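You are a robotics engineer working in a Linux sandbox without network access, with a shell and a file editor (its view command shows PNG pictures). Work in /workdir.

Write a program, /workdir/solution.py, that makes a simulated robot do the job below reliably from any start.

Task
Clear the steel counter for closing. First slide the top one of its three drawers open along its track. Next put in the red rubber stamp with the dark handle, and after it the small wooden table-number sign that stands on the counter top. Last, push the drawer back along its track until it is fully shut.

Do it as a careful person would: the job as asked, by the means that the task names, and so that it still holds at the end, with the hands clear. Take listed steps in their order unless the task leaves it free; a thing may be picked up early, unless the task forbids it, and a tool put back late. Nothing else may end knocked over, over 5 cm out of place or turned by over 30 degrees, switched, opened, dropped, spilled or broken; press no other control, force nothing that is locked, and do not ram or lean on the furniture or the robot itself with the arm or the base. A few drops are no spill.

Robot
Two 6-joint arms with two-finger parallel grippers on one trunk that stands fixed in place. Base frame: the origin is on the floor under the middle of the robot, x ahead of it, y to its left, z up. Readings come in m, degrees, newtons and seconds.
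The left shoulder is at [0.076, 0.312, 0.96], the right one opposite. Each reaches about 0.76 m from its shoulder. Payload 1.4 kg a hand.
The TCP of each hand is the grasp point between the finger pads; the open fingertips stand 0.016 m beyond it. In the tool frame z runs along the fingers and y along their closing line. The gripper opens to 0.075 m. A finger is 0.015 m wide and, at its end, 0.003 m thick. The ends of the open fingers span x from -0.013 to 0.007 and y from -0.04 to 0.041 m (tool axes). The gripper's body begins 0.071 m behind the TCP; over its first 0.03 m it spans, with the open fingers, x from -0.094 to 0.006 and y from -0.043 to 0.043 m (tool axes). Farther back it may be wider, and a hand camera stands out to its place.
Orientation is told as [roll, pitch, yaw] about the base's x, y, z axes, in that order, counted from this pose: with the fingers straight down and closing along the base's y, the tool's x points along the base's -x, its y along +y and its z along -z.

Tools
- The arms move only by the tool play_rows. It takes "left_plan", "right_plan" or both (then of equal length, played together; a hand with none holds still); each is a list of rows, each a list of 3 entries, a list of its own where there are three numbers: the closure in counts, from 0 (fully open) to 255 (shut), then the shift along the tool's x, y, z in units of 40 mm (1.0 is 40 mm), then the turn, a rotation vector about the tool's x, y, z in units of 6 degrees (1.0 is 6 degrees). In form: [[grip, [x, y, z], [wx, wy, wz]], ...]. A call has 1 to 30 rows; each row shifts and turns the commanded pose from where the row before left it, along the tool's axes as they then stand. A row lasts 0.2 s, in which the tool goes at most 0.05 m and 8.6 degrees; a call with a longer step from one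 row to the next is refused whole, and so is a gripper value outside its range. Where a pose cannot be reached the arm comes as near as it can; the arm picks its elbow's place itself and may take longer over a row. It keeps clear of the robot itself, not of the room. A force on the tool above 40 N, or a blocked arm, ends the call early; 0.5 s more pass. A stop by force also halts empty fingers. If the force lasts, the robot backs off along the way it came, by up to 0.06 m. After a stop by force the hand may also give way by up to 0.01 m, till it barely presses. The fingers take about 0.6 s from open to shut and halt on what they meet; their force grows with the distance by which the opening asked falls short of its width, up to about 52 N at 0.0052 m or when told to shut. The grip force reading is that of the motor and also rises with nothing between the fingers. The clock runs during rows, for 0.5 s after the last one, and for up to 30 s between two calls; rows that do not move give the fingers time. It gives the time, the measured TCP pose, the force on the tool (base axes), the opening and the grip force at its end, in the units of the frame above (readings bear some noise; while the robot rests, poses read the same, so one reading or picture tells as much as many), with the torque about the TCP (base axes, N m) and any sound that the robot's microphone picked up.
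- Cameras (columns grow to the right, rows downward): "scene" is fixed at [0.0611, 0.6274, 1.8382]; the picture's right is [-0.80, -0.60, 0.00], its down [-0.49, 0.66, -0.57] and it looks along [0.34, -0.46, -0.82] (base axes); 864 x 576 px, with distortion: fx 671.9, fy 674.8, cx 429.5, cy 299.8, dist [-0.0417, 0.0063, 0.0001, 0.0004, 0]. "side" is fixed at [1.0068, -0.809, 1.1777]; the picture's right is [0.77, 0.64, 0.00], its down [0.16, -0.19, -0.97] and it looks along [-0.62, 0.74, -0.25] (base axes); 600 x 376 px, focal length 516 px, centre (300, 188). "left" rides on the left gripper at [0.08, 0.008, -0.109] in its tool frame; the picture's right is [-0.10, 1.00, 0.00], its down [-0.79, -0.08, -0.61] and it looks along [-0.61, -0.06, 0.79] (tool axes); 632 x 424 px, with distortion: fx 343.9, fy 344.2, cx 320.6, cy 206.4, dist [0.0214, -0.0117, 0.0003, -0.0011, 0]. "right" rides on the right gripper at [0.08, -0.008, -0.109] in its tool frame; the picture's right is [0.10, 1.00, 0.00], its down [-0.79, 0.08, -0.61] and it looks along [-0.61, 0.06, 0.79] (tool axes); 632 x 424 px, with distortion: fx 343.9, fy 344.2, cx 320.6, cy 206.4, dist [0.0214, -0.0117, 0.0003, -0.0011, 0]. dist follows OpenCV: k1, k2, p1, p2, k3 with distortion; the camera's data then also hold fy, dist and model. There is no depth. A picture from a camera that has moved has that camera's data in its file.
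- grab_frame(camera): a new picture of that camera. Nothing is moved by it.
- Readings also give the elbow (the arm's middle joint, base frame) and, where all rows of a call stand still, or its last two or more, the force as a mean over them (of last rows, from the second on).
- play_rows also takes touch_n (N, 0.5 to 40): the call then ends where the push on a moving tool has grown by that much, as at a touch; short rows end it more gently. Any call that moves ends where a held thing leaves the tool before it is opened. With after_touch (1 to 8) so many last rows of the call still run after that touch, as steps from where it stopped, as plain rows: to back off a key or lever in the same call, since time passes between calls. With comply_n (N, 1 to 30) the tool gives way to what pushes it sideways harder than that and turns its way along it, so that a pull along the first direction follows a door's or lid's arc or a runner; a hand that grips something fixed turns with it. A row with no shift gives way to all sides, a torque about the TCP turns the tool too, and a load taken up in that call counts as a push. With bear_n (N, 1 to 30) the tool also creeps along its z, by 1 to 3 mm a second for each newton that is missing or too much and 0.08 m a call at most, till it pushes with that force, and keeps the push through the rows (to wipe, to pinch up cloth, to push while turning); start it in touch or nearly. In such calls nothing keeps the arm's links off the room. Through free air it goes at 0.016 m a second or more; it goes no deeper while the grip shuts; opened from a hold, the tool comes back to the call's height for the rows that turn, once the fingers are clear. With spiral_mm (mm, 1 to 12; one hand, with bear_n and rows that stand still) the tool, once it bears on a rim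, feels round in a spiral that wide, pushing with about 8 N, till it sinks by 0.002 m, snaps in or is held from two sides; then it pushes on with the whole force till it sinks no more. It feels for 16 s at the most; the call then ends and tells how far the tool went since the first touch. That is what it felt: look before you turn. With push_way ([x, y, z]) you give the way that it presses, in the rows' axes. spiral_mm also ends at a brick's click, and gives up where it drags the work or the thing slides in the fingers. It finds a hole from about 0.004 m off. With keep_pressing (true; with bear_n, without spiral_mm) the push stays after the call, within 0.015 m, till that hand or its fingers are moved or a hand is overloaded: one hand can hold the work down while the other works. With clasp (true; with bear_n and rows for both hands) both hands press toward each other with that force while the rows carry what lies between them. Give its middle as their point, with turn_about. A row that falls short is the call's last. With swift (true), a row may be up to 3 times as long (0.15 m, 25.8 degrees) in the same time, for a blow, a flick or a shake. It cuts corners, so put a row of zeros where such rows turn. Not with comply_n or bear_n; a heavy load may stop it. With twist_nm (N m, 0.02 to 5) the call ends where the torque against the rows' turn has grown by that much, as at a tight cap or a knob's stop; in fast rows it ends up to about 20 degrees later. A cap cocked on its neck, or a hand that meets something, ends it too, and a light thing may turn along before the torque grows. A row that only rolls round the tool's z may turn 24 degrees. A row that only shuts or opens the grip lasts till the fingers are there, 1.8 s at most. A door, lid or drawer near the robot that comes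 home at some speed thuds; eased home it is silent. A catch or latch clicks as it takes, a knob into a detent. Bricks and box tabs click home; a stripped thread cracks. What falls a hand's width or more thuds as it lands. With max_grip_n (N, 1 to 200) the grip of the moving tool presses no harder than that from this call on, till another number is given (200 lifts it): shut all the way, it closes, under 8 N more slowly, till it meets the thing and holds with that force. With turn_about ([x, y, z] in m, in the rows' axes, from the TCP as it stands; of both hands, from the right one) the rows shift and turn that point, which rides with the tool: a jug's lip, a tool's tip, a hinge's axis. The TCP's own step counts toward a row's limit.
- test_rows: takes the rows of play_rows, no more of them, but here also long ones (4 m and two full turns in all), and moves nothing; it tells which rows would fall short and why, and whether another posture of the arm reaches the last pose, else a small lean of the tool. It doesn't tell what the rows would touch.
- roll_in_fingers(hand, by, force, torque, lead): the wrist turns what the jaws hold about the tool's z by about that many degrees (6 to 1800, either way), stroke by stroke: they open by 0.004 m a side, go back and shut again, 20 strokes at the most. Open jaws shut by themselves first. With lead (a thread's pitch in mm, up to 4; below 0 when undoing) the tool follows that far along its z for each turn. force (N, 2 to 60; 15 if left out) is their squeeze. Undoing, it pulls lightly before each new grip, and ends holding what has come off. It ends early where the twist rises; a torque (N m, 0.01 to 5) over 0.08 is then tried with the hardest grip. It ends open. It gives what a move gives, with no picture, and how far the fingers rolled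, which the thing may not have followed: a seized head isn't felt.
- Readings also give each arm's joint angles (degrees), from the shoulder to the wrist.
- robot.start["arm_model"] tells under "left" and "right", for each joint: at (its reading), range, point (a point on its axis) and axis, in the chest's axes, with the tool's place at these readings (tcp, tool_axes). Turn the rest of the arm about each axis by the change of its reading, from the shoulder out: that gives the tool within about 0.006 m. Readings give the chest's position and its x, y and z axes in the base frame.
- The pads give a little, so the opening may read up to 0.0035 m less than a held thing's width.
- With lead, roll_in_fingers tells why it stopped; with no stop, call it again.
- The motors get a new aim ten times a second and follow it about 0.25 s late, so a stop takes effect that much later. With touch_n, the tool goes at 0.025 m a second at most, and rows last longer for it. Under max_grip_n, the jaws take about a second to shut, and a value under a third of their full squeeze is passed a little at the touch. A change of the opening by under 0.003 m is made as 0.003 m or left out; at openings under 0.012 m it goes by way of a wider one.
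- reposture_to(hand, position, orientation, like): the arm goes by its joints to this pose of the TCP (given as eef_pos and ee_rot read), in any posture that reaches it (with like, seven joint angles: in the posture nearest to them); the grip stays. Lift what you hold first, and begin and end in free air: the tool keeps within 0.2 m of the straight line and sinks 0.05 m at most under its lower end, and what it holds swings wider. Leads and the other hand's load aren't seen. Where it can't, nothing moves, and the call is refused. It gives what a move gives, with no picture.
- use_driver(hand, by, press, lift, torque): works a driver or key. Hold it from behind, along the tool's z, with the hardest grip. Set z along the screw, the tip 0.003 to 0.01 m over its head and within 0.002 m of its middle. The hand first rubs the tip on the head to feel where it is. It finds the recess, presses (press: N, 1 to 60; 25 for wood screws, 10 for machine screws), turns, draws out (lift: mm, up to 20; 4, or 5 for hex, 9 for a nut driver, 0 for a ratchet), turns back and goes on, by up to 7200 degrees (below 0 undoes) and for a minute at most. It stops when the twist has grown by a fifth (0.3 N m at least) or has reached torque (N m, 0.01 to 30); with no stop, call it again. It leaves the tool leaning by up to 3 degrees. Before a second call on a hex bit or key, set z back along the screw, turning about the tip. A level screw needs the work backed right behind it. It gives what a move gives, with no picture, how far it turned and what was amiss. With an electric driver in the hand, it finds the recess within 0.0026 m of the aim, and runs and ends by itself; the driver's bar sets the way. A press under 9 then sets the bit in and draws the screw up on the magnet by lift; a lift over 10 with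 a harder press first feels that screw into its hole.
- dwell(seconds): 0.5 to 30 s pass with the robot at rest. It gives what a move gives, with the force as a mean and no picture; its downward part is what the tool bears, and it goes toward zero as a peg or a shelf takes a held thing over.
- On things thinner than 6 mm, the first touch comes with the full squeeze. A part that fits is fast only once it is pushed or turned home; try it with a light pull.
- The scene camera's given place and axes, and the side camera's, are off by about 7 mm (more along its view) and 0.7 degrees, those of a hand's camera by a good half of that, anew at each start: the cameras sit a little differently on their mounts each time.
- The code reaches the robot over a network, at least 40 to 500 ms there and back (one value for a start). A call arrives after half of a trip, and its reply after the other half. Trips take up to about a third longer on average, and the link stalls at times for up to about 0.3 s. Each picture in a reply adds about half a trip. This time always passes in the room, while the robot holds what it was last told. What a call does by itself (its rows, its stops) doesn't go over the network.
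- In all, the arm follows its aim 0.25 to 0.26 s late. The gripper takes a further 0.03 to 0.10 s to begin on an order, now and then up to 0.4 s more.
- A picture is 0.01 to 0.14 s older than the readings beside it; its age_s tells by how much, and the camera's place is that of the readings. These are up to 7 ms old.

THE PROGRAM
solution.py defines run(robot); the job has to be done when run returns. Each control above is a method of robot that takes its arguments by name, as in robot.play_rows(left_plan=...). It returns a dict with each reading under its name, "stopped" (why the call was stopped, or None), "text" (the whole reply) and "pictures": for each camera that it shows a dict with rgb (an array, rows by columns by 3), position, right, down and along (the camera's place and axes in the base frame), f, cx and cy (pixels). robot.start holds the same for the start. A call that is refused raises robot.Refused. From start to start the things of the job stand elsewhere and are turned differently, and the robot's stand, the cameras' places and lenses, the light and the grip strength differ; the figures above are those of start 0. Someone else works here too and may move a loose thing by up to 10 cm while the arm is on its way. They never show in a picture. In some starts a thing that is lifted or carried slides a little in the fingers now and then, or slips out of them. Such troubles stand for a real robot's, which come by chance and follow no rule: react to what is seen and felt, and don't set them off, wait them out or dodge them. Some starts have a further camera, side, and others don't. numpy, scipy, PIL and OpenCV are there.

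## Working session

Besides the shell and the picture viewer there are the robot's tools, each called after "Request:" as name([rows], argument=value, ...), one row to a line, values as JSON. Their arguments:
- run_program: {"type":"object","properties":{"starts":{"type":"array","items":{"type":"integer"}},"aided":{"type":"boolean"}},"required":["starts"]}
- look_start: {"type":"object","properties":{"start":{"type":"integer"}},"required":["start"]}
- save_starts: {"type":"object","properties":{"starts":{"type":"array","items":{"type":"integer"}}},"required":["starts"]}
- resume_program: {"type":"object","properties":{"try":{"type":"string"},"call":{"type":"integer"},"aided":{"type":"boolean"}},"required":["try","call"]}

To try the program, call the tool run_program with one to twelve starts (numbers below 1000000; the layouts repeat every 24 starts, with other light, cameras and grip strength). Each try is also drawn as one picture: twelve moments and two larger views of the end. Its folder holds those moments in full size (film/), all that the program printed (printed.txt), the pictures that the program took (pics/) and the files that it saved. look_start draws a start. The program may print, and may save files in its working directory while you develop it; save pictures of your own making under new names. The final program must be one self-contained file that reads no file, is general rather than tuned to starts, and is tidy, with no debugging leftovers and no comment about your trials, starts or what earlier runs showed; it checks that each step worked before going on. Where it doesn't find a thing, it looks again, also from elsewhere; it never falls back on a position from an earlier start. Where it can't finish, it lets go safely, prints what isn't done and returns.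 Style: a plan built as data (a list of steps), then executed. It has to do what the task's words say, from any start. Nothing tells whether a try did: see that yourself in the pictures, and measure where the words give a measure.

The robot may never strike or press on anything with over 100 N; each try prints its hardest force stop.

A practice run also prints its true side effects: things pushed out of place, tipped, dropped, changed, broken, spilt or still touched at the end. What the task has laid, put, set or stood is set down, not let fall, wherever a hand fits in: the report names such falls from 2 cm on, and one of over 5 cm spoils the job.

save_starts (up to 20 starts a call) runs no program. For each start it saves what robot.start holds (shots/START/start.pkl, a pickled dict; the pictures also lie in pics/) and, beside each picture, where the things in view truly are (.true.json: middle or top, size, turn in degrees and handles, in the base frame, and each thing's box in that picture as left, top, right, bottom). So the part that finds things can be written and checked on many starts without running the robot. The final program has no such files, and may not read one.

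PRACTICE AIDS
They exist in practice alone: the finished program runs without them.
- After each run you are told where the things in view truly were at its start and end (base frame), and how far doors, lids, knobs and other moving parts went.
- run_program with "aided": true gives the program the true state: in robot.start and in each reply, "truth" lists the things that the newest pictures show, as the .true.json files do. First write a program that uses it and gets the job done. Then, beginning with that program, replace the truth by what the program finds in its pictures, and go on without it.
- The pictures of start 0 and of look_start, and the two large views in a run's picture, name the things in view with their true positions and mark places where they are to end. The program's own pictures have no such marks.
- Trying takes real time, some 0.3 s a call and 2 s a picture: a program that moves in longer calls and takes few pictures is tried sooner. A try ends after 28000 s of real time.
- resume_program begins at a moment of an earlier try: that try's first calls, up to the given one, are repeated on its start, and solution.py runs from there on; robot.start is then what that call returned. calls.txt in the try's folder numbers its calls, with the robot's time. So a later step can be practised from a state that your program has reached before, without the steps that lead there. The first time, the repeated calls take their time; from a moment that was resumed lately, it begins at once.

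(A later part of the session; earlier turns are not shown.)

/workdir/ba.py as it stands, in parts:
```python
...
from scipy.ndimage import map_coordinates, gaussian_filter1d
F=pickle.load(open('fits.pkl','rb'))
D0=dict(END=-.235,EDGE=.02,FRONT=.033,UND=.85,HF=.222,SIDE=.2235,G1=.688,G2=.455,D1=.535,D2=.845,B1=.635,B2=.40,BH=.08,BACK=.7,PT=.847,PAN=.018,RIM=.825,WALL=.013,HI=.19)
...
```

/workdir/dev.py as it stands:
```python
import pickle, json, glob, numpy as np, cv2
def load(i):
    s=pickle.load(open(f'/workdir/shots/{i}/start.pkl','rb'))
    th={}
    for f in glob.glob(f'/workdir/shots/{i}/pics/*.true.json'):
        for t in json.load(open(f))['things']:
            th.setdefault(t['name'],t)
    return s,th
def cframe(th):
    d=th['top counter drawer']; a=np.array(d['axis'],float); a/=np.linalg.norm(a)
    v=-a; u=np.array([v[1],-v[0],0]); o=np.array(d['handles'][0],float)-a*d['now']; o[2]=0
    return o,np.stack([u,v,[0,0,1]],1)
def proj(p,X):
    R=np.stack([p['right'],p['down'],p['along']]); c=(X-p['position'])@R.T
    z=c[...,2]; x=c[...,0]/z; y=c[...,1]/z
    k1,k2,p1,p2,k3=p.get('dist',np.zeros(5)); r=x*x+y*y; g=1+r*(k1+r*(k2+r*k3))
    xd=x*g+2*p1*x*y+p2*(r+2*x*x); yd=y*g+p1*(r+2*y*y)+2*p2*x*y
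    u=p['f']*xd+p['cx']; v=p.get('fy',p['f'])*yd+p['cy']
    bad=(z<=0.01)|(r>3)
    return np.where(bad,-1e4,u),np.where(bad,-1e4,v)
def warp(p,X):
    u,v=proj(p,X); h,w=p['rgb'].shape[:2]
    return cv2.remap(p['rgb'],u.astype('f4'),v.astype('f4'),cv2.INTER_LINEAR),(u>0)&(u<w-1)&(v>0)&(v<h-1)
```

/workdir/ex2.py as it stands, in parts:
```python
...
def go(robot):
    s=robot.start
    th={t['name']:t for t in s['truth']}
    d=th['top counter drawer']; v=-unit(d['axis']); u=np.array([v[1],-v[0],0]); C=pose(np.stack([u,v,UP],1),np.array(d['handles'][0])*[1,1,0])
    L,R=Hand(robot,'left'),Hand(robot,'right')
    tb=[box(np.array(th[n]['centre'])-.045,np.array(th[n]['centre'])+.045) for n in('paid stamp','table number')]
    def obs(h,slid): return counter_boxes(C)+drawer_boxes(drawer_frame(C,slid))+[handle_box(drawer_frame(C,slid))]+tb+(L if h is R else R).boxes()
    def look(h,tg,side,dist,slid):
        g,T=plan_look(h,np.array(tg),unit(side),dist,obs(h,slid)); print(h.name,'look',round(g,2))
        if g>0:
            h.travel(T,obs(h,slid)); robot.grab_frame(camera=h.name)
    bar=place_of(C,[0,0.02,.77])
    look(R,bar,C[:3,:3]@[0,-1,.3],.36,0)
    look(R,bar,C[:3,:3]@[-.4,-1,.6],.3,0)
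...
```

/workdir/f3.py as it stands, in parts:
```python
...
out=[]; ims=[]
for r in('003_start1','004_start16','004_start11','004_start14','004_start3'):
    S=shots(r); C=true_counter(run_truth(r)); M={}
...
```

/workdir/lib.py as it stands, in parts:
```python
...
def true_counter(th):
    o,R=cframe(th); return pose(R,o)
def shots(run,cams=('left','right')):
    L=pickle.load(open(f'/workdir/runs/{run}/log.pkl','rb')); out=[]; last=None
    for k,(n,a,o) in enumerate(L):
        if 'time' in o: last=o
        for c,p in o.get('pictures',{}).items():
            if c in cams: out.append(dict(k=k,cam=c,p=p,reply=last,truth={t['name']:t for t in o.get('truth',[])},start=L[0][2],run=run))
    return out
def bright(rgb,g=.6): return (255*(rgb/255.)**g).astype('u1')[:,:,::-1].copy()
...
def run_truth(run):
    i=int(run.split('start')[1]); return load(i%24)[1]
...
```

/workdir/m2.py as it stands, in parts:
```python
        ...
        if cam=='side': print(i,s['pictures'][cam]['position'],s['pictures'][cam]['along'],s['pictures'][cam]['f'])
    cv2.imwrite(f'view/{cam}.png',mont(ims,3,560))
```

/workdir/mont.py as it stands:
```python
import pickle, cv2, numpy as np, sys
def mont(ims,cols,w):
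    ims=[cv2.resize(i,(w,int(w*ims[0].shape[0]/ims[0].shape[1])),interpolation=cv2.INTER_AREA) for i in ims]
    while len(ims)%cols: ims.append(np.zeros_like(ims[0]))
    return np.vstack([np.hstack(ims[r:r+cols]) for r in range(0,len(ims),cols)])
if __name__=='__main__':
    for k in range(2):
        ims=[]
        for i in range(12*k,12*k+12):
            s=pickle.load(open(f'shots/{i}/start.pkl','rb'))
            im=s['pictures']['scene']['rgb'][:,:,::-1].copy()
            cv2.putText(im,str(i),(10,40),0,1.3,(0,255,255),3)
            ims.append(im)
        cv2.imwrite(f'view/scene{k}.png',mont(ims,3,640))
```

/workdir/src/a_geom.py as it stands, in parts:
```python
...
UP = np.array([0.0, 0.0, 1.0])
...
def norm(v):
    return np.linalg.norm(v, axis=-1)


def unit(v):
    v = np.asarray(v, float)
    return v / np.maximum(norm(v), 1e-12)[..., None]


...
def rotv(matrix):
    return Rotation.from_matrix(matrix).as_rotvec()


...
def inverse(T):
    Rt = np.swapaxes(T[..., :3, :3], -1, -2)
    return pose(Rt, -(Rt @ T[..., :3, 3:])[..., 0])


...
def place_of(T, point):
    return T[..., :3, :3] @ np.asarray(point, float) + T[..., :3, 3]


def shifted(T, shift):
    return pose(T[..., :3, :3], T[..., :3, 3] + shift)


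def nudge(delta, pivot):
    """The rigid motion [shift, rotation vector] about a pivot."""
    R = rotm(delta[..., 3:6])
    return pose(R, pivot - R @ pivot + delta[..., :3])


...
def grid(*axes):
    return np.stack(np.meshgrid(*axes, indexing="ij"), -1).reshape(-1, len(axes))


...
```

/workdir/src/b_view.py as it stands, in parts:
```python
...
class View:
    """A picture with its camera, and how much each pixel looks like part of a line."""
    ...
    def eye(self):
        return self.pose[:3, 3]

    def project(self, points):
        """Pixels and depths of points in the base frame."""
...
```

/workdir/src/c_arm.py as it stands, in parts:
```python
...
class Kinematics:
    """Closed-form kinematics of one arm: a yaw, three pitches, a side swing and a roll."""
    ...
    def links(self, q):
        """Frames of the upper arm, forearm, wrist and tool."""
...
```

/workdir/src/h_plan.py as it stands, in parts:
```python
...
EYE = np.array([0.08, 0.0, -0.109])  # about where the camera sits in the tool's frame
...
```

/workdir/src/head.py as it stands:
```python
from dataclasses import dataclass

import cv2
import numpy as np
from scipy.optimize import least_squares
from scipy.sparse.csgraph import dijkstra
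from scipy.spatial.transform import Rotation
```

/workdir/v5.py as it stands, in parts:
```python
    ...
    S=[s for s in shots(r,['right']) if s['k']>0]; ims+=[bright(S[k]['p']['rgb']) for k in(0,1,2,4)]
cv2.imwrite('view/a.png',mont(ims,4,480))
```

```bash
cd /workdir && cat > j3.py <<'E'
from lib import *
D=pickle.load(open('ca.pkl','rb'))+pickle.load(open('cb.pkl','rb'))
G={}
for o in D:
    if o['inl']>.62: G.setdefault((o['run'],o['h']),[]).append(o)
def torque(K,q):
    def U(q):
        up,fo,wr,to=K.links(q)
        return 9.81*(1.5*place_of(up,[0,0,.13])[...,2]+1.2*place_of(fo,[.12,0,.06])[...,2]+.5*place_of(wr,[.05,0,.03])[...,2]+1.0*place_of(to,[-.04,0,-.12])[...,2])
    return -np.stack([(U(q+1e-4*e)-U(q))/1e-4 for e in np.eye(6)],-1)
for key,O in G.items():
    if len(O)<8: continue
    K=Kinematics(O[0]['model'],O[0]['chest']); q=np.array([o['q0'] for o in O]); tau=torque(K,q)
    T=np.array([o['T'] for o in O]); P0=np.array([o['P0'] for o in O]); P=np.array([o['P'] for o in O]); Tt=np.array([o['Tt'] for o in O])
    W=np.array([np.linalg.cholesky(np.linalg.inv(np.linalg.inv(o['A']+1e-3*np.eye(6))+np.diag(np.repeat([.0015,.003],3)**2))).T for o in O])
    def model(x): return nudge(x[18:24],K.base)@K.links(q+x[:6]+x[12:18]*tau+x[24:30]*np.tanh(tau/.1))[3]@nudge(x[6:12],np.zeros(3))
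    print(key,len(O))
    for name,idx in (('none',[]),('joint',range(6)),('joint+tooltrans',range(9)),('joint+toolrot',[*range(6),9,10]),('joint+tool',range(11)),('tool',range(6,12)),('joint+basetrans',[*range(6),18,19,20]),('joint+sag',[*range(6),13,14,15,16,17]),('joint+tool+sag',[*range(11),13,14,15,16,17]),('joint+tool+base',[*range(11),18,19,20,21,22]),('joint+tool+play',[*range(11),25,26,27,28,29])):
        idx=list(idx)
        def full(y):
            x=np.zeros(30); x[idx]=y; return x
        def res(y):
            Pm=model(full(y))@inverse(T)@P0
            e=np.c_[Pm[:,:3,3]-P[:,:3,3],rotv(Pm[:,:3,:3]@P[:,:3,:3].transpose(0,2,1))]
            return np.r_[(W@e[...,None]).ravel(),y/.1]
        y=least_squares(res,np.zeros(len(idx)),loss='soft_l1').x if idx else np.zeros(0)
        x=full(y); M=model(x); sc=np.r_[[57.3]*6,[1000]*3,[57.3]*3,[57.3]*6,[1000]*3,[57.3]*9]
        print('   %-17s chi %.2f pos %.1f rot %.2f'%(name,np.sqrt(np.mean(res(y)[:6*len(O)]**2)),np.median(norm((M-Tt)[:,:3,3]))*1000,57.3*np.median(norm(rotv(M[:,:3,:3]@Tt[:,:3,:3].transpose(0,2,1))))),(x*sc)[idx].round(1))
E
python j3.py
```

```text
('005_start11', 'right') 23
   none              chi 15.64 pos 28.6 rot 7.42 []
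   joint             chi 2.94 pos 13.9 rot 1.00 [-2.1  3.  -3.1  7.3  1.6 -0.3]
   joint+tooltrans   chi 2.63 pos 9.0 rot 1.11 [-2.4  0.9 -1.   7.4  1.7 -0.4 -5.5 -4.3 11.3]
   joint+toolrot     chi 2.92 pos 13.8 rot 0.86 [-2.2  3.2 -3.3  7.6  1.9 -0.4  0.3 -0.2]
   joint+tool        chi 2.60 pos 9.0 rot 1.01 [-2.4  1.1 -1.4  7.8  2.  -0.5 -5.4 -4.2 11.6  0.4 -0.2]
   tool              chi 11.86 pos 18.3 rot 5.59 [21.8 -7.6  4.3 -2.4  2.4  3.1]
   joint+basetrans   chi 1.49 pos 4.7 rot 0.52 [-0.6  0.7  0.1  6.5  1.3  0.5 25.4 -5.  -0.4]
   joint+sag         chi 2.79 pos 12.8 rot 1.03 [ -2.    2.7  -4.4   6.4   1.4  -0.    0.    0.3   0.2  -0.2 -25.6]
   joint+tool+sag    chi 2.41 pos 9.3 rot 1.10 [ -2.6  -0.3  -0.7   6.9   2.   -0.5  -5.9  -3.7  13.8   0.3  -0.    0.1  -0.    0.7   0.6 -22.3]
   joint+tool+base   chi 1.20 pos 3.6 rot 0.40 [-0.4  1.8 -0.2  6.5  1.7  1.2 -0.3 -1.8  4.2 -0.2 -0.3 23.6 -8.5  1.5 -0.1 -1.2]
   joint+tool+play   chi 2.49 pos 9.0 rot 1.22 [-2.5  0.4 -0.5  7.   1.8 -0.4 -4.5 -3.3 11.8  0.2 -0.1  0.4 -0.5  0.1  0.1 -2.9]
('005_start11', 'left') 12
   none              chi 2.35 pos 5.6 rot 1.13 []
   joint             chi 1.19 pos 4.1 rot 0.61 [-0.2 -0.4  0.5 -1.1 -0.2  0.8]
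   joint+tooltrans   chi 0.99 pos 3.7 rot 0.55 [ 0.  -0.   0.6 -1.7 -0.1  1.1 -0.3  1.2 -4.5]
   joint+toolrot     chi 1.08 pos 3.6 rot 0.56 [-0.3 -0.4  0.3 -0.9 -0.2  0.8  0.2 -0.3]
   joint+tool        chi 0.96 pos 3.6 rot 0.54 [-0.2 -0.1  0.5 -1.4 -0.1  0.9 -0.7  1.1 -3.1  0.2 -0.1]
   tool              chi 1.97 pos 4.5 rot 0.92 [ 0.   0.2 -3.7  0.5  0.1  0.5]
   joint+basetrans   chi 1.01 pos 2.7 rot 0.54 [ 0.1 -0.1 -0.9 -0.2 -0.1  1.2 -4.5 -0.5 -3.7]
   joint+sag         chi 0.97 pos 3.3 rot 0.50 [-0.3 -0.7  2.5 -1.2  0.2  0.7  0.  -0.4  0.9  1.4  9.6]
   joint+tool+sag    chi 0.82 pos 2.3 rot 0.38 [-0.2  0.2  2.8 -1.4  0.   0.8  0.6  1.6 -2.8  0.3 -0.1 -0.  -0.5  1.   0.3 10.5]
   joint+tool+base   chi 0.67 pos 2.2 rot 0.35 [ 0.   0.3 -0.1 -0.9 -0.7  1.1 -1.2  0.3  0.2 -0.3 -0.3 -3.7 -1.3 -2.3  0.2 -0.9]
   joint+tool+play   chi 0.83 pos 2.9 rot 0.38 [-0.   0.   0.2 -1.5 -0.3  0.8  0.3  1.3 -4.5  0.2 -0.1  0.   0.2  0.1 -0.3  2.3]
('005_start1', 'right') 23
   none              chi 6.37 pos 7.3 rot 3.29 []
   joint             chi 1.48 pos 4.2 rot 0.75 [-0.8 -0.2  0.2 -0.8  2.1 -2.7]
   joint+tooltrans   chi 1.26 pos 4.2 rot 0.84 [-0.7 -0.   0.4 -1.   2.1 -2.7 -2.3  0.3 -3.8]
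   joint+toolrot     chi 1.17 pos 4.1 rot 0.53 [-0.7 -0.1  0.  -0.4  1.9 -2.7 -0.2 -0.6]
   joint+tool        chi 1.03 pos 4.1 rot 0.60 [-0.6  0.1  0.1 -0.7  1.8 -2.7 -1.1  0.1 -3.2 -0.2 -0.5]
   tool              chi 3.10 pos 6.2 rot 1.17 [-3.3  1.6 -3.5 -1.  -1.4 -2.6]
   joint+basetrans   chi 1.37 pos 3.9 rot 0.72 [-0.9  0.3 -0.8 -0.3  2.2 -2.7 -4.9 -0.4 -1.3]
   joint+sag         chi 1.15 pos 4.4 rot 0.54 [-0.8 -0.8  0.3 -0.7  2.3 -2.7  0.  -0.   0.6  1.5 -6.9]
   joint+tool+sag    chi 0.83 pos 3.8 rot 0.44 [-0.6 -0.8 -0.  -0.8  1.9 -2.7 -2.3 -0.6 -2.  -0.2 -0.4  0.1  0.1  0.6  0.5 -4.2]
   joint+tool+base   chi 0.86 pos 2.0 rot 0.45 [-0.6  0.4  0.  -0.9  2.1 -2.2 -1.7 -0.3 -1.3 -0.3 -0.4 -2.8  0.8 -0.5 -0.5 -0.6]
   joint+tool+play   chi 0.86 pos 3.8 rot 0.45 [-0.6 -0.2  0.1 -1.   1.9 -2.6 -1.6 -0.7 -2.6 -0.2 -0.5  0.1  0.1  0.4  0.1 -0.4]
('005_start5', 'right') 21
   none              chi 7.89 pos 10.8 rot 4.14 []
   joint             chi 1.36 pos 6.0 rot 0.51 [ 1.4 -0.4  0.2 -1.6 -3.4 -0.9]
   joint+tooltrans   chi 1.35 pos 6.0 rot 0.56 [ 1.4 -0.2  0.1 -1.7 -3.4 -0.9 -0.1 -0.1 -1.8]
   joint+toolrot     chi 1.28 pos 5.4 rot 0.50 [ 1.5 -0.6  0.5 -1.9 -3.7 -0.7 -0.3  0.3]
   joint+tool        chi 1.24 pos 5.4 rot 0.53 [ 1.6 -0.4  0.4 -2.  -3.8 -0.7 -0.3  0.3 -2.  -0.3  0.3]
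   tool              chi 4.31 pos 10.5 rot 1.95 [-2.9 -3.8  1.7  2.5 -0.6 -2.3]
   joint+basetrans   chi 0.75 pos 1.9 rot 0.34 [ 0.7  0.4 -0.3 -1.8 -3.4 -1.2 -8.3  5.9  2.3]
   joint+sag         chi 1.23 pos 5.3 rot 0.48 [ 1.4 -1.2  0.1 -1.8 -3.6 -0.7  0.1  0.1  0.5 -0.4  8.1]
   joint+tool+sag    chi 1.14 pos 5.1 rot 0.48 [ 1.5 -1.5  0.6 -2.  -3.7 -0.7 -1.2  0.2 -0.5 -0.3  0.3  0.1  0.   0.4  0.   5.4]
   joint+tool+base   chi 0.63 pos 1.7 rot 0.27 [ 0.9  0.4 -0.2 -1.9 -3.5 -1.  -1.1  0.1  1.1 -0.1  0.3 -8.9  4.5  2.  -0.  -0.2]
   joint+tool+play   chi 1.19 pos 5.8 rot 0.44 [ 1.6 -0.2  0.2 -2.  -3.7 -0.6 -0.5 -0.1 -1.7 -0.2  0.2 -0.2  0.2  0.3 -0.1  0.6]
('005_start5', 'left') 22
   none              chi 4.05 pos 8.3 rot 2.18 []
   joint             chi 1.49 pos 3.2 rot 0.54 [ 0.4  0.7 -0.5  0.8  1.3  0.9]
   joint+tooltrans   chi 1.39 pos 2.9 rot 0.50 [ 0.1  0.4 -0.7  1.6  1.2  0.4 -0.8 -1.2  5. ]
   joint+toolrot     chi 1.49 pos 3.2 rot 0.54 [ 0.4  0.7 -0.5  0.8  1.3  0.9  0.   0. ]
   joint+tool        chi 1.34 pos 2.9 rot 0.52 [-0.   0.5 -1.   2.   1.2  0.3 -0.7 -1.3  5.9  0.1 -0.1]
   tool              chi 3.10 pos 3.9 rot 0.67 [-3.1  1.7  5.6 -1.  -0.9  1.3]
   joint+basetrans   chi 1.28 pos 3.1 rot 0.49 [-0.1  0.4  0.1  1.   1.2  0.1  6.5  1.6  0.3]
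   joint+sag         chi 1.28 pos 2.8 rot 0.42 [ 0.6  1.4 -1.1  0.6  0.7  1.2 -0.1  0.1  0.3 -1.9  3.3]
   joint+tool+sag    chi 1.13 pos 2.7 rot 0.39 [ 0.4  1.  -2.2  1.2  0.4  0.8 -0.8 -1.3  2.   0.2 -0.2 -0.   0.3  0.3 -2.5  4.6]
   joint+tool+base   chi 0.73 pos 1.8 rot 0.31 [-0.3  1.2  0.5  0.9  0.1 -0.  -0.7 -1.  -2.6 -0.1 -0.1  8.5  1.8 -2.7 -0.1 -1.6]
   joint+tool+play   chi 1.06 pos 2.6 rot 0.40 [ 0.2  0.2 -0.4  1.5 -1.7  0.6 -0.5 -1.6  4.1  0.1 -0.1  0.2 -0.4  0.4 -3.   1. ]
('005_start12', 'right') 23
   none              chi 8.27 pos 10.7 rot 3.42 []
   joint             chi 1.88 pos 7.0 rot 0.72 [-0.1  0.9 -0.4  1.2 -1.5 -4.1]
   joint+tooltrans   chi 1.69 pos 4.0 rot 0.69 [-0.2  0.4 -0.3  1.8 -1.5 -4.2 -1.1 -0.   6.2]
   joint+toolrot     chi 1.71 pos 7.1 rot 0.51 [-0.2  1.  -0.4  1.1 -1.4 -4.2  0.4  0.3]
   joint+tool        chi 1.52 pos 3.9 rot 0.46 [-0.3  0.3 -0.2  1.6 -1.3 -4.2 -2.   0.5  5.8  0.4  0.3]
   tool              chi 4.60 pos 7.2 rot 2.03 [ 0.2 -6.6  5.1  0.9  0.5 -3. ]
   joint+basetrans   chi 1.50 pos 3.9 rot 0.68 [ 0.1 -0.   0.8  1.2 -1.6 -4.1  7.   4.2  0.1]
   joint+sag         chi 1.71 pos 7.0 rot 0.64 [ 0.3  1.2 -1.4  0.5 -1.9 -3.6 -0.   0.2  0.5 -1.4 -2.1]
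   joint+tool+sag    chi 1.43 pos 3.5 rot 0.47 [-0.2 -0.  -0.6  1.3 -1.4 -4.  -2.8 -0.2  6.2  0.4  0.2  0.   0.1  0.6 -0.3 -2.7]
   joint+tool+base   chi 1.00 pos 2.8 rot 0.38 [ 0.3  0.3  1.1  0.7 -1.3 -3.1 -0.4 -1.8 -1.9  0.   0.4  9.2  4.5 -3.5 -0.4 -1.2]
   joint+tool+play   chi 1.48 pos 3.6 rot 0.43 [-0.3  0.1 -0.1  1.4 -1.4 -4.1 -2.6  0.1  6.2  0.4  0.2  0.2 -0.1  0.3 -0.1 -0.3]
('005_start12', 'left') 22
   none              chi 2.26 pos 7.2 rot 0.85 []
   joint             chi 1.44 pos 3.4 rot 0.63 [-0.1  0.2  0.6 -1.2 -0.5 -0.1]
   joint+tooltrans   chi 1.10 pos 2.2 rot 0.54 [ 0.5  0.1  1.5 -2.6 -0.3  0.7 -1.3 -0.6 -7. ]
   joint+toolrot     chi 1.23 pos 3.0 rot 0.45 [-0.2  0.2  0.6 -1.  -0.5 -0.3  0.3 -0.4]
   joint+tool        chi 1.00 pos 2.3 rot 0.47 [ 0.3  0.1  1.3 -2.3 -0.3  0.4 -1.3 -0.5 -5.8  0.1 -0.3]
   tool              chi 1.83 pos 5.9 rot 0.74 [-4.2 -0.4 -0.8  0.3 -0.4 -0.3]
   joint+basetrans   chi 1.23 pos 3.0 rot 0.53 [ 0.6  0.6 -0.1 -1.7 -0.3  0.8 -7.2 -0.9  1.7]
   joint+sag         chi 1.38 pos 2.5 rot 0.62 [-0.2  0.5  4.  -0.8  0.4 -0.2 -0.  -0.7  1.2  2.7  1.5]
   joint+tool+sag    chi 0.96 pos 2.2 rot 0.43 [ 0.3  0.7  1.3 -2.3 -0.4  0.5 -1.6 -0.6 -5.8  0.1 -0.3 -0.1  0.   0.  -0.3  2.5]
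   joint+tool+base   chi 0.68 pos 2.0 rot 0.28 [ 0.3  0.4  1.2 -2.2 -1.2  0.9 -2.4 -0.4 -2.8 -0.  -0.3 -2.4 -1.5 -1.3 -0.  -1.2]
   joint+tool+play   chi 0.94 pos 2.4 rot 0.45 [ 0.3  0.   0.7 -2.3 -1.7  0.4 -1.4 -0.5 -5.7  0.1 -0.3  0.   0.7  0.1 -1.4  0.5]
```

```bash
cd /workdir && cat > j4.py <<'E'
from lib import *
D=pickle.load(open('ca.pkl','rb'))+pickle.load(open('cb.pkl','rb'))
G={}
for o in D:
    if o['inl']>.62: G.setdefault((o['run'],o['h']),[]).append(o)
for key,O in G.items():
    if len(O)<5: continue
    K=Kinematics(O[0]['model'],O[0]['chest']); q=np.array([o['q0'] for o in O])
    T=np.array([o['T'] for o in O]); P0=np.array([o['P0'] for o in O]); P=np.array([o['P'] for o in O]); Tt=np.array([o['Tt'] for o in O])
    W=np.array([np.linalg.cholesky(np.linalg.inv(np.linalg.inv(o['A']+1e-3*np.eye(6))+np.diag(np.repeat([.0015,.003],3)**2))).T for o in O])
    def model(x): return shifted(K.links(q+x[:6])[3],x[6:9])@nudge(x[9:15],EYE)
    sig=np.r_[np.radians([.5,.5,.5,3,3,3]),[.05]*3,[.001]*3,[.005]*3]
    def res(y):
        Pm=model(y)@inverse(T)@P0
        e=np.c_[Pm[:,:3,3]-P[:,:3,3],rotv(Pm[:,:3,:3]@P[:,:3,:3].transpose(0,2,1))]
        return np.r_[(W@e[...,None]).ravel(),y/sig]
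    x=least_squares(res,np.zeros(15),loss='soft_l1').x; M=model(x)
    print(key,len(O),'chi %.2f pos %.1f rot %.2f'%(np.sqrt(np.mean(res(x)[:6*len(O)]**2)),np.median(norm((M-Tt)[:,:3,3]))*1000,57.3*np.median(norm(rotv(M[:,:3,:3]@Tt[:,:3,:3].transpose(0,2,1))))),(x*np.r_[[57.3]*6,[1000]*6,[57.3]*3]).round(1))
    for nm,qr in(('start',O[0]['q0']),('nominal',np.radians([0,27,3,60,0,0]))):
        print('     ',nm,np.degrees(qr).round(),(1000*(K.links(qr+x[:6])[3][:3,3]+x[6:9]-K.links(qr)[3][:3,3])).round(1))
E
python j4.py
```

```text
('005_start11', 'right') 23 chi 1.42 pos 4.9 rot 0.54 [-0.7  0.8  0.1  6.5  1.4  0.4 24.1 -5.9  1.9  0.7 -0.4  2.8  0.1 -0.2  0.1]
      start [-0. 27.  3. 60. -0. -0.] [-4.4 -5.1  4. ]
      nominal [ 0. 27.  3. 60.  0.  0.] [-4.3 -5.2  4. ]
('005_start11', 'left') 12 chi 0.96 pos 3.1 rot 0.53 [-0.1 -0.2 -0.2 -0.7 -0.1  1.1 -2.6 -0.5 -1.5 -0.5  0.5 -0.3  0.1 -0.1 -0.1]
      start [59. 24.  7. 59. -0. 59.] [ 0.3  3.5 -0.1]
      nominal [ 0. 27.  3. 60.  0.  0.] [ 1.5 -0.5 -0.3]
('005_start1', 'right') 23 chi 0.98 pos 3.4 rot 0.52 [-0.8  0.2 -0.1 -0.6  1.9 -2.8 -3.   1.1  0.3 -0.7 -0.  -1.  -0.2 -0.5 -0. ]
      start [ 0. 27.  3. 60. -0. -0.] [ 0.  -0.2 -0.8]
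      nominal [ 0. 27.  3. 60.  0.  0.] [ 0.  -0.3 -0.8]
('005_start1', 'left') 5 chi 1.82 pos 5.1 rot 0.26 [-0.   0.2 -0.1 -0.5  1.7 -3.  -3.3 -0.9  0.3  0.2 -0.1 -0.1  0.2  0.  -0. ]
      start [36.  1.  1. 88.  0. 36.] [-3.8  2.5  0.5]
      nominal [ 0. 27.  3. 60.  0.  0.] [-0.6  1.7 -0.8]
('005_start5', 'right') 21 chi 0.64 pos 1.8 rot 0.27 [ 0.8  0.2 -0.1 -1.9 -3.5 -1.2 -8.4  5.6  1.9 -1.1 -0.1 -0.  -0.1  0.2  0. ]
      start [-0. 27.  3. 60. -0. -0.] [ 0.2 -0.7  0.3]
      nominal [ 0. 27.  3. 60.  0.  0.] [ 0.2 -0.7  0.3]
('005_start5', 'left') 22 chi 1.16 pos 2.7 rot 0.51 [-0.3  0.3 -0.   1.7  1.1 -0.3  8.2  2.4 -1.8  0.4 -0.6 -0.4  0.2 -0.2  0.1]
      start [53. 25.  5. 59.  1. 53.] [ 3.  -2.5 -1.7]
      nominal [ 0. 27.  3. 60.  0.  0.] [ 1.1  3.6 -1.8]
('005_start12', 'right') 23 chi 1.33 pos 3.8 rot 0.59 [-0.  -0.1  0.6  1.3 -1.5 -4.   6.7  4.5 -1.7 -0.2  0.  -1.   0.3  0.3 -0. ]
      start [-0. 27.  3. 60. -0. -0.] [-1.5 -3.1 -2.1]
      nominal [ 0. 27.  3. 60.  0.  0.] [-1.5 -3.2 -2.1]
('005_start12', 'left') 22 chi 1.02 pos 2.4 rot 0.46 [ 0.3  0.3  0.3 -1.4 -0.3  0.4 -3.9  0.1 -0.4 -1.1 -0.1 -1.2  0.1 -0.3  0. ]
      start [36.  1.  1. 88.  0. 36.] [ 0.1  3.9 -3.5]
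      nominal [ 0. 27.  3. 60.  0.  0.] [ 0.3  1.5 -4. ]
```

```bash
cd /workdir && cat > v6.py <<'E'
from lib import *
for cam in('scene','side'):
    ims=[]
    for i in range(40):
        s,th=load(i); v=View(s['pictures'][cam]); 
        c=np.mean([th[n]['centre'] for n in('paid stamp','table number') if n in th],0) if any(n in th for n in('paid stamp','table number')) else place_of(true_counter(th),[-.1,.15,.9])
        p,d=v.project(c[None]); r=.16*v.focal[0]/d[0]
        M=np.array([[2*r/236,0,p[0,0]-r],[0,2*r/236,p[0,1]-r*160/236]])
        im=cv2.warpAffine(v.rgb[:,:,::-1],M,(236,160),flags=cv2.WARP_INVERSE_MAP|cv2.INTER_CUBIC); cv2.putText(im,str(i),(2,16),0,.55,(0,255,255),2); ims.append(im)
    cv2.imwrite(f'view/{cam}.png',mont(ims,8,236))
cv2.imwrite('view/a.png',np.vstack([cv2.imread('view/scene.png'),cv2.imread('view/side.png')]))
E
python v6.py
```

```text
(no output)
```

View /workdir/view/a.png

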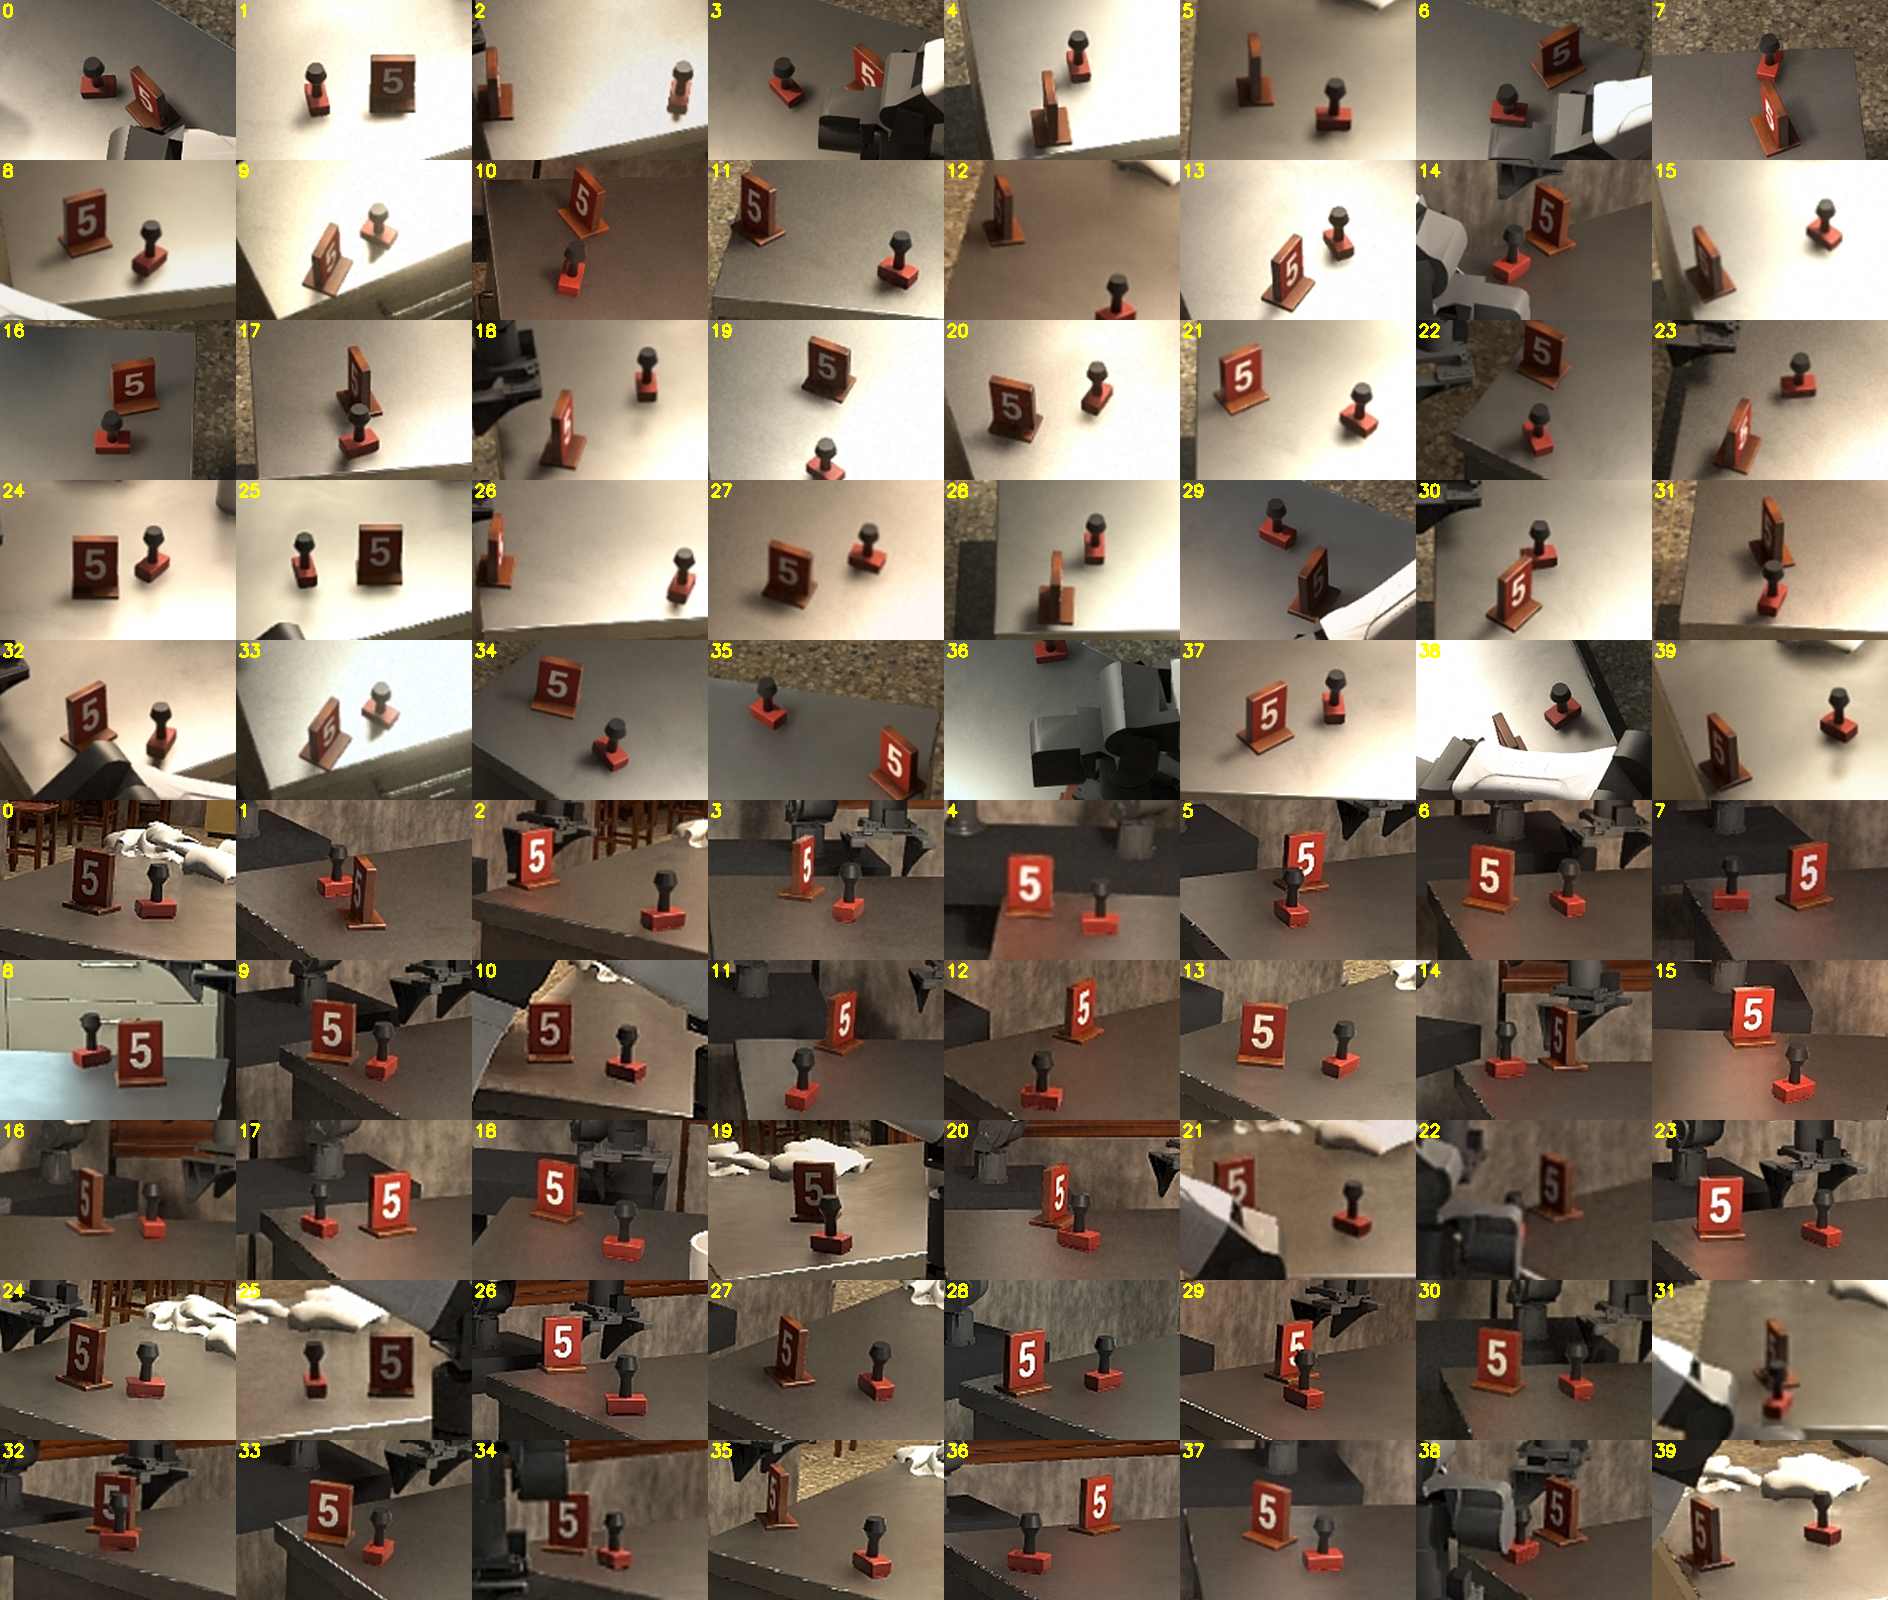

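```bash
cd /workdir && cat > v7.py <<'E'
from lib import *
ims=[]
for r in('003_start1','004_start16','004_start11','004_start14','004_start3','005_start11','005_start1','005_start5','005_start12'):
    th=run_truth(r)
    for s in shots(r):
        v=View(s['p'])
        for n in('paid stamp','table number'):
            if n not in th or n not in s['truth']: continue
            c=np.array(th[n]['centre']); p,d=v.project(c[None]); b=s['truth'][n].get('box')
            if b is None or d[0]>.26 or min(b[:2])<2 or b[2]>629 or b[3]>330: continue
            cx,cy=(b[0]+b[2])/2,(b[1]+b[3])/2; rr=max(b[2]-b[0],b[3]-b[1])*.62
            M=np.array([[2*rr/236,0,cx-rr],[0,2*rr/236,cy-rr]])
            im=cv2.warpAffine(bright(v.rgb,.8),M,(236,236),flags=cv2.WARP_INVERSE_MAP|cv2.INTER_CUBIC); cv2.putText(im,f"{r[2:]} {s['k']}",(2,16),0,.5,(0,255,255),1); ims.append((n,d[0],im))
ims.sort(key=lambda a:(a[0],a[1])); print(len(ims))
A=[i[2] for i in ims if i[0][0]=='p'][:24]+[i[2] for i in ims if i[0][0]=='t'][:24]
cv2.imwrite('view/a.png',mont(A,8,236))
E
python v7.py
```

```text
0Traceback (most recent call last):
  File "/workdir/v7.py", line 16, in <module>
    cv2.imwrite('view/a.png',mont(A,8,236))
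                             ~~~~^^^^^^^^^
  File "/workdir/mont.py", line 5, in mont
    return np.vstack([np.hstack(ims[r:r+cols]) for r in range(0,len(ims),cols)])
           ~~~~~~~~~^^^^^^^^^^^^^^^^^^^^^^^^^^^^^^^^^^^^^^^^^^^^^^^^^^^^^^^^^^^^
    return _nx.concatenate(arrs, 0, dtype=dtype, casting=casting)
           ~~~~~~~~~~~~~~~^^^^^^^^^^^^^^^^^^^^^^^^^^^^^^^^^^^^^^^
ValueError: need at least one array to concatenate
```

View /workdir/view/a.png

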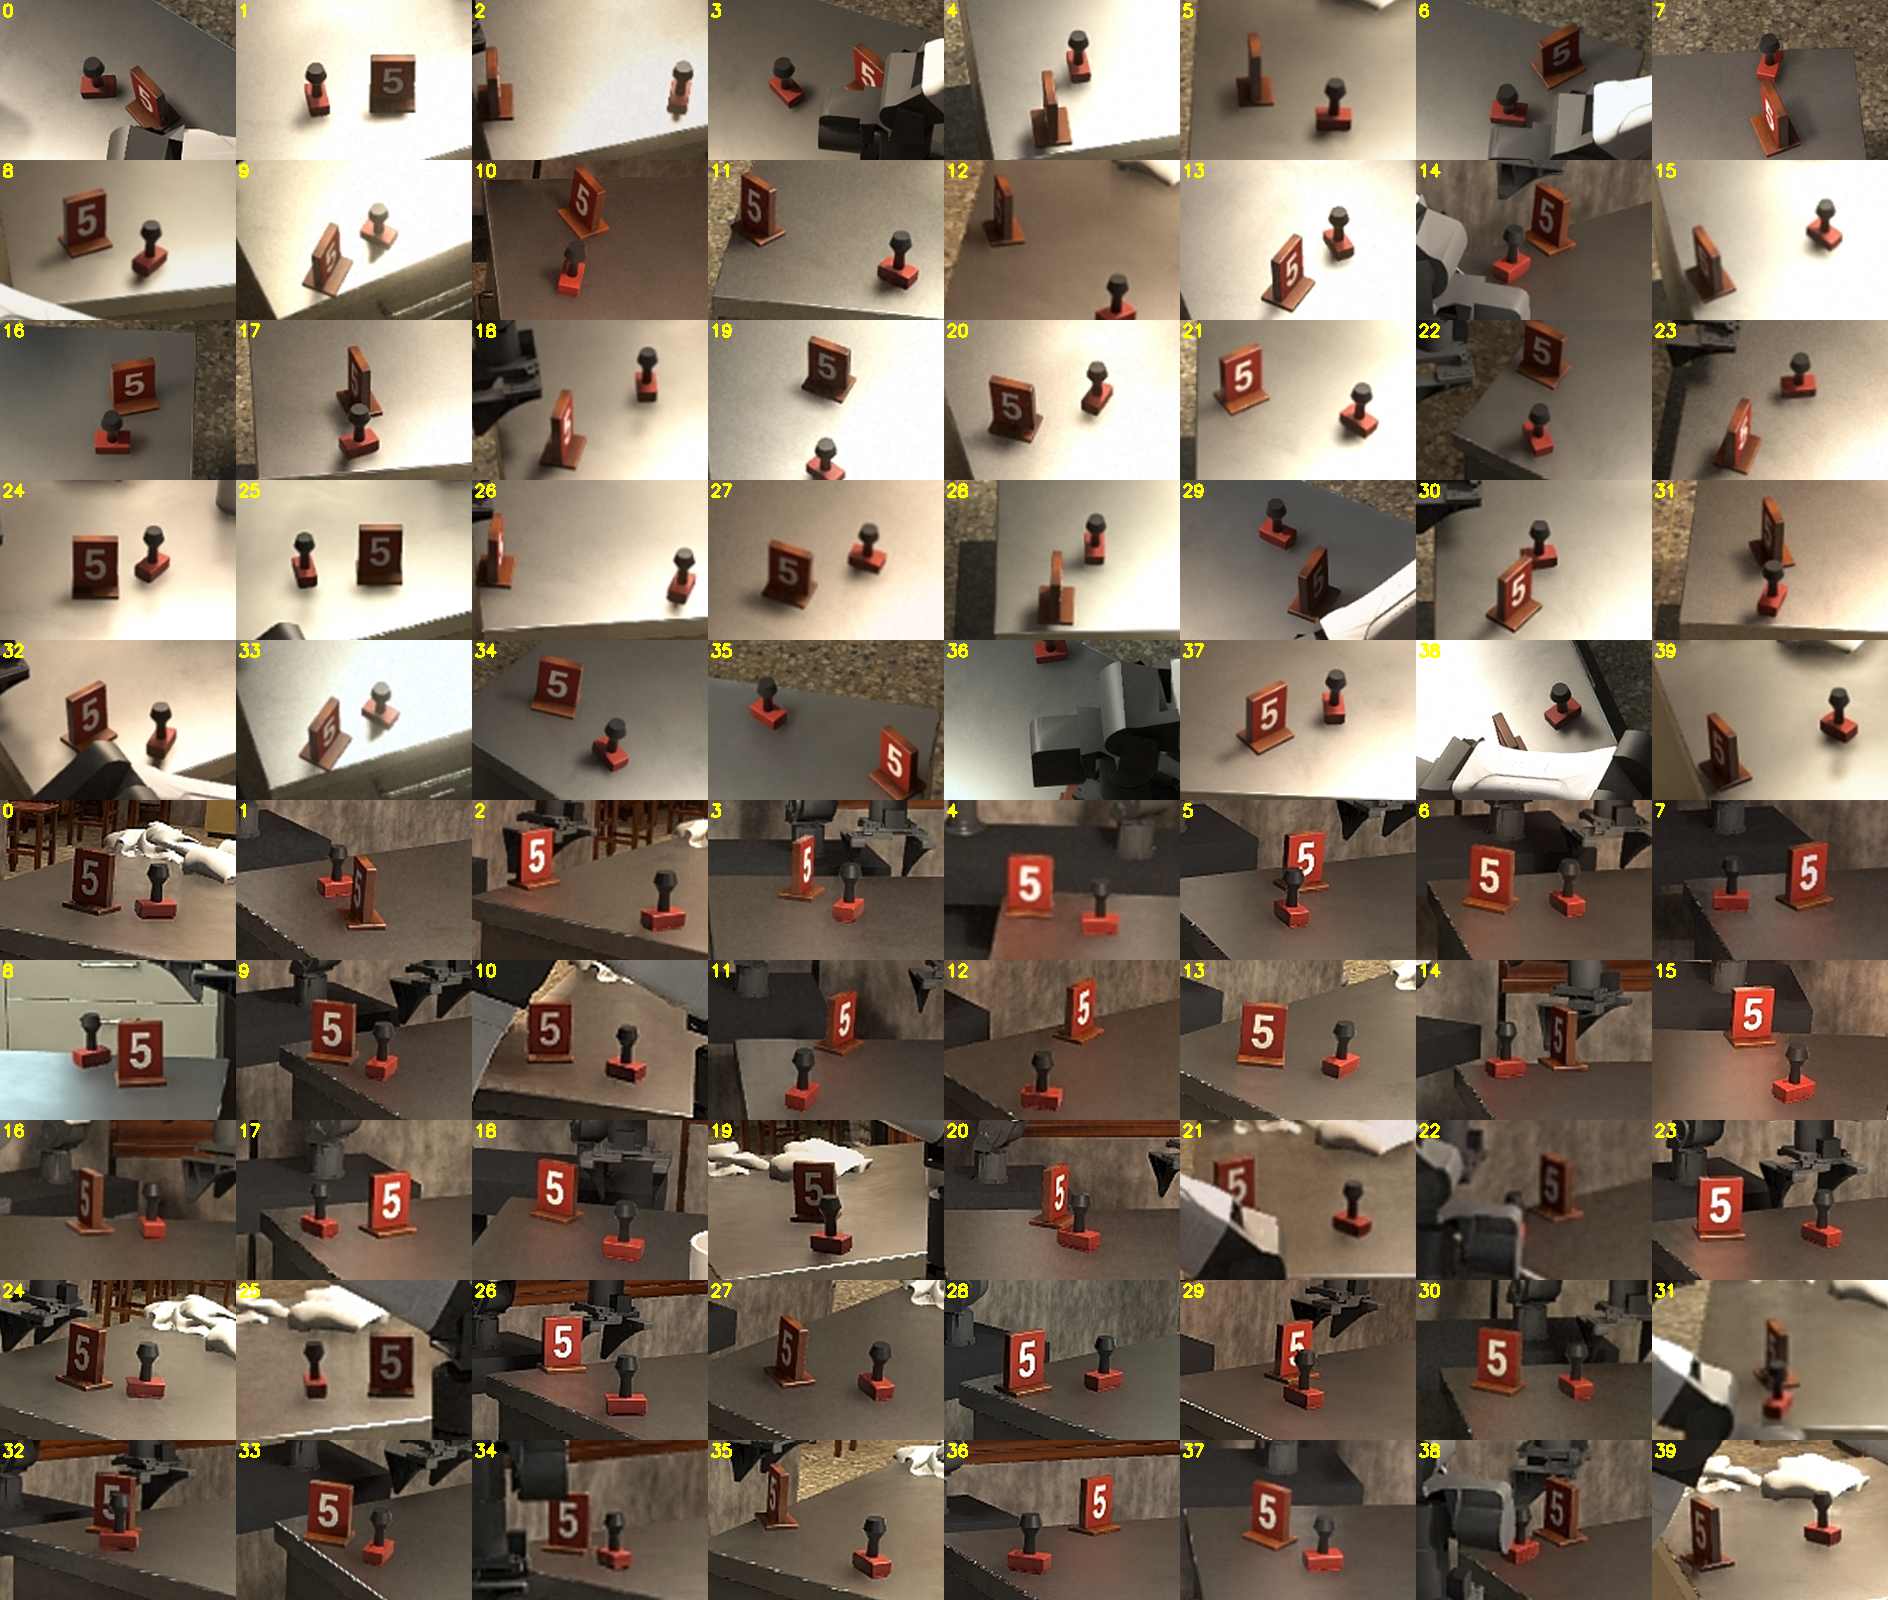

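```bash
cd /workdir && cat > v7.py <<'E'
from lib import *
D=pickle.load(open('ca.pkl','rb'))+pickle.load(open('cb.pkl','rb')); B=pickle.load(open('ba.pkl','rb')); F=pickle.load(open('fits.pkl','rb'))
V=[]
for r in('005_start11','005_start1','005_start5','005_start12'):
    S={(s['k'],s['cam']):s for s in shots(r)}
    for o in D:
        if o['run']==r and o['inl']>.7 and o['k']>0: v=View(S[o['k'],o['h']]['p']); v.pose=o['P']; V.append((r,o['k'],v))
for i in B:
    if isinstance(i,int): v=View(F[i]['s']['p']); v.pose=B[i][0]; V.append((F[i]['s']['run'],F[i]['s']['k'],v))
ims=[]
for r,k,v in V:
    th=run_truth(r)
    for n in('paid stamp','table number'):
        c=np.array(th[n]['centre']); p,d=v.project(c[None]); ray=unit(c-v.eye)
        if d[0]>.33 or not(30<p[0,0]<600 and 30<p[0,1]<190): continue
        y=np.radians(th[n]['yaw']); ax=[np.array([np.cos(y+a),np.sin(y+a),0]) for a in(0,np.pi/2)]
        j=int(abs(ax[1]@ray)<abs(ax[0]@ray)); e=ax[j] if n[0]=='t' else unit(np.cross(ray,UP))
        if n[0]=='t' and abs(e@ray)>.5: continue
        g=grid(np.linspace(.09,-.01,400),np.linspace(-.04,.04,320)); P=c*[1,1,0]+[0,0,.88]+g[:,:1]*UP+g[:,1:]*e
        q=v.project(P)[0].reshape(400,320,2).astype('f4'); im=cv2.remap(bright(v.rgb,.7),q[...,0],q[...,1],cv2.INTER_CUBIC)
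        for a in range(0,400,40):
            for b in range(0,320,40): cv2.circle(im,(b,a),1,(0,255,0),-1)
        cv2.putText(im,f"{r[2:]} {k} el{-np.degrees(np.arcsin(ray[2])):.0f} {np.degrees(np.arccos(abs(e@ax[0]))):.0f}",(2,16),0,.5,(0,255,255),1); ims.append((n,norm(c-v.eye)+abs(ray[2])*.3,im))
ims.sort(key=lambda a:(a[0],a[1])); print(len(ims))
A=[i[2] for i in ims if i[0][0]=='p'][:12]+[i[2] for i in ims if i[0][0]=='t'][:12]
cv2.imwrite('view/a.png',mont(A,6,320))
E
python v7.py
```

```text
8
```

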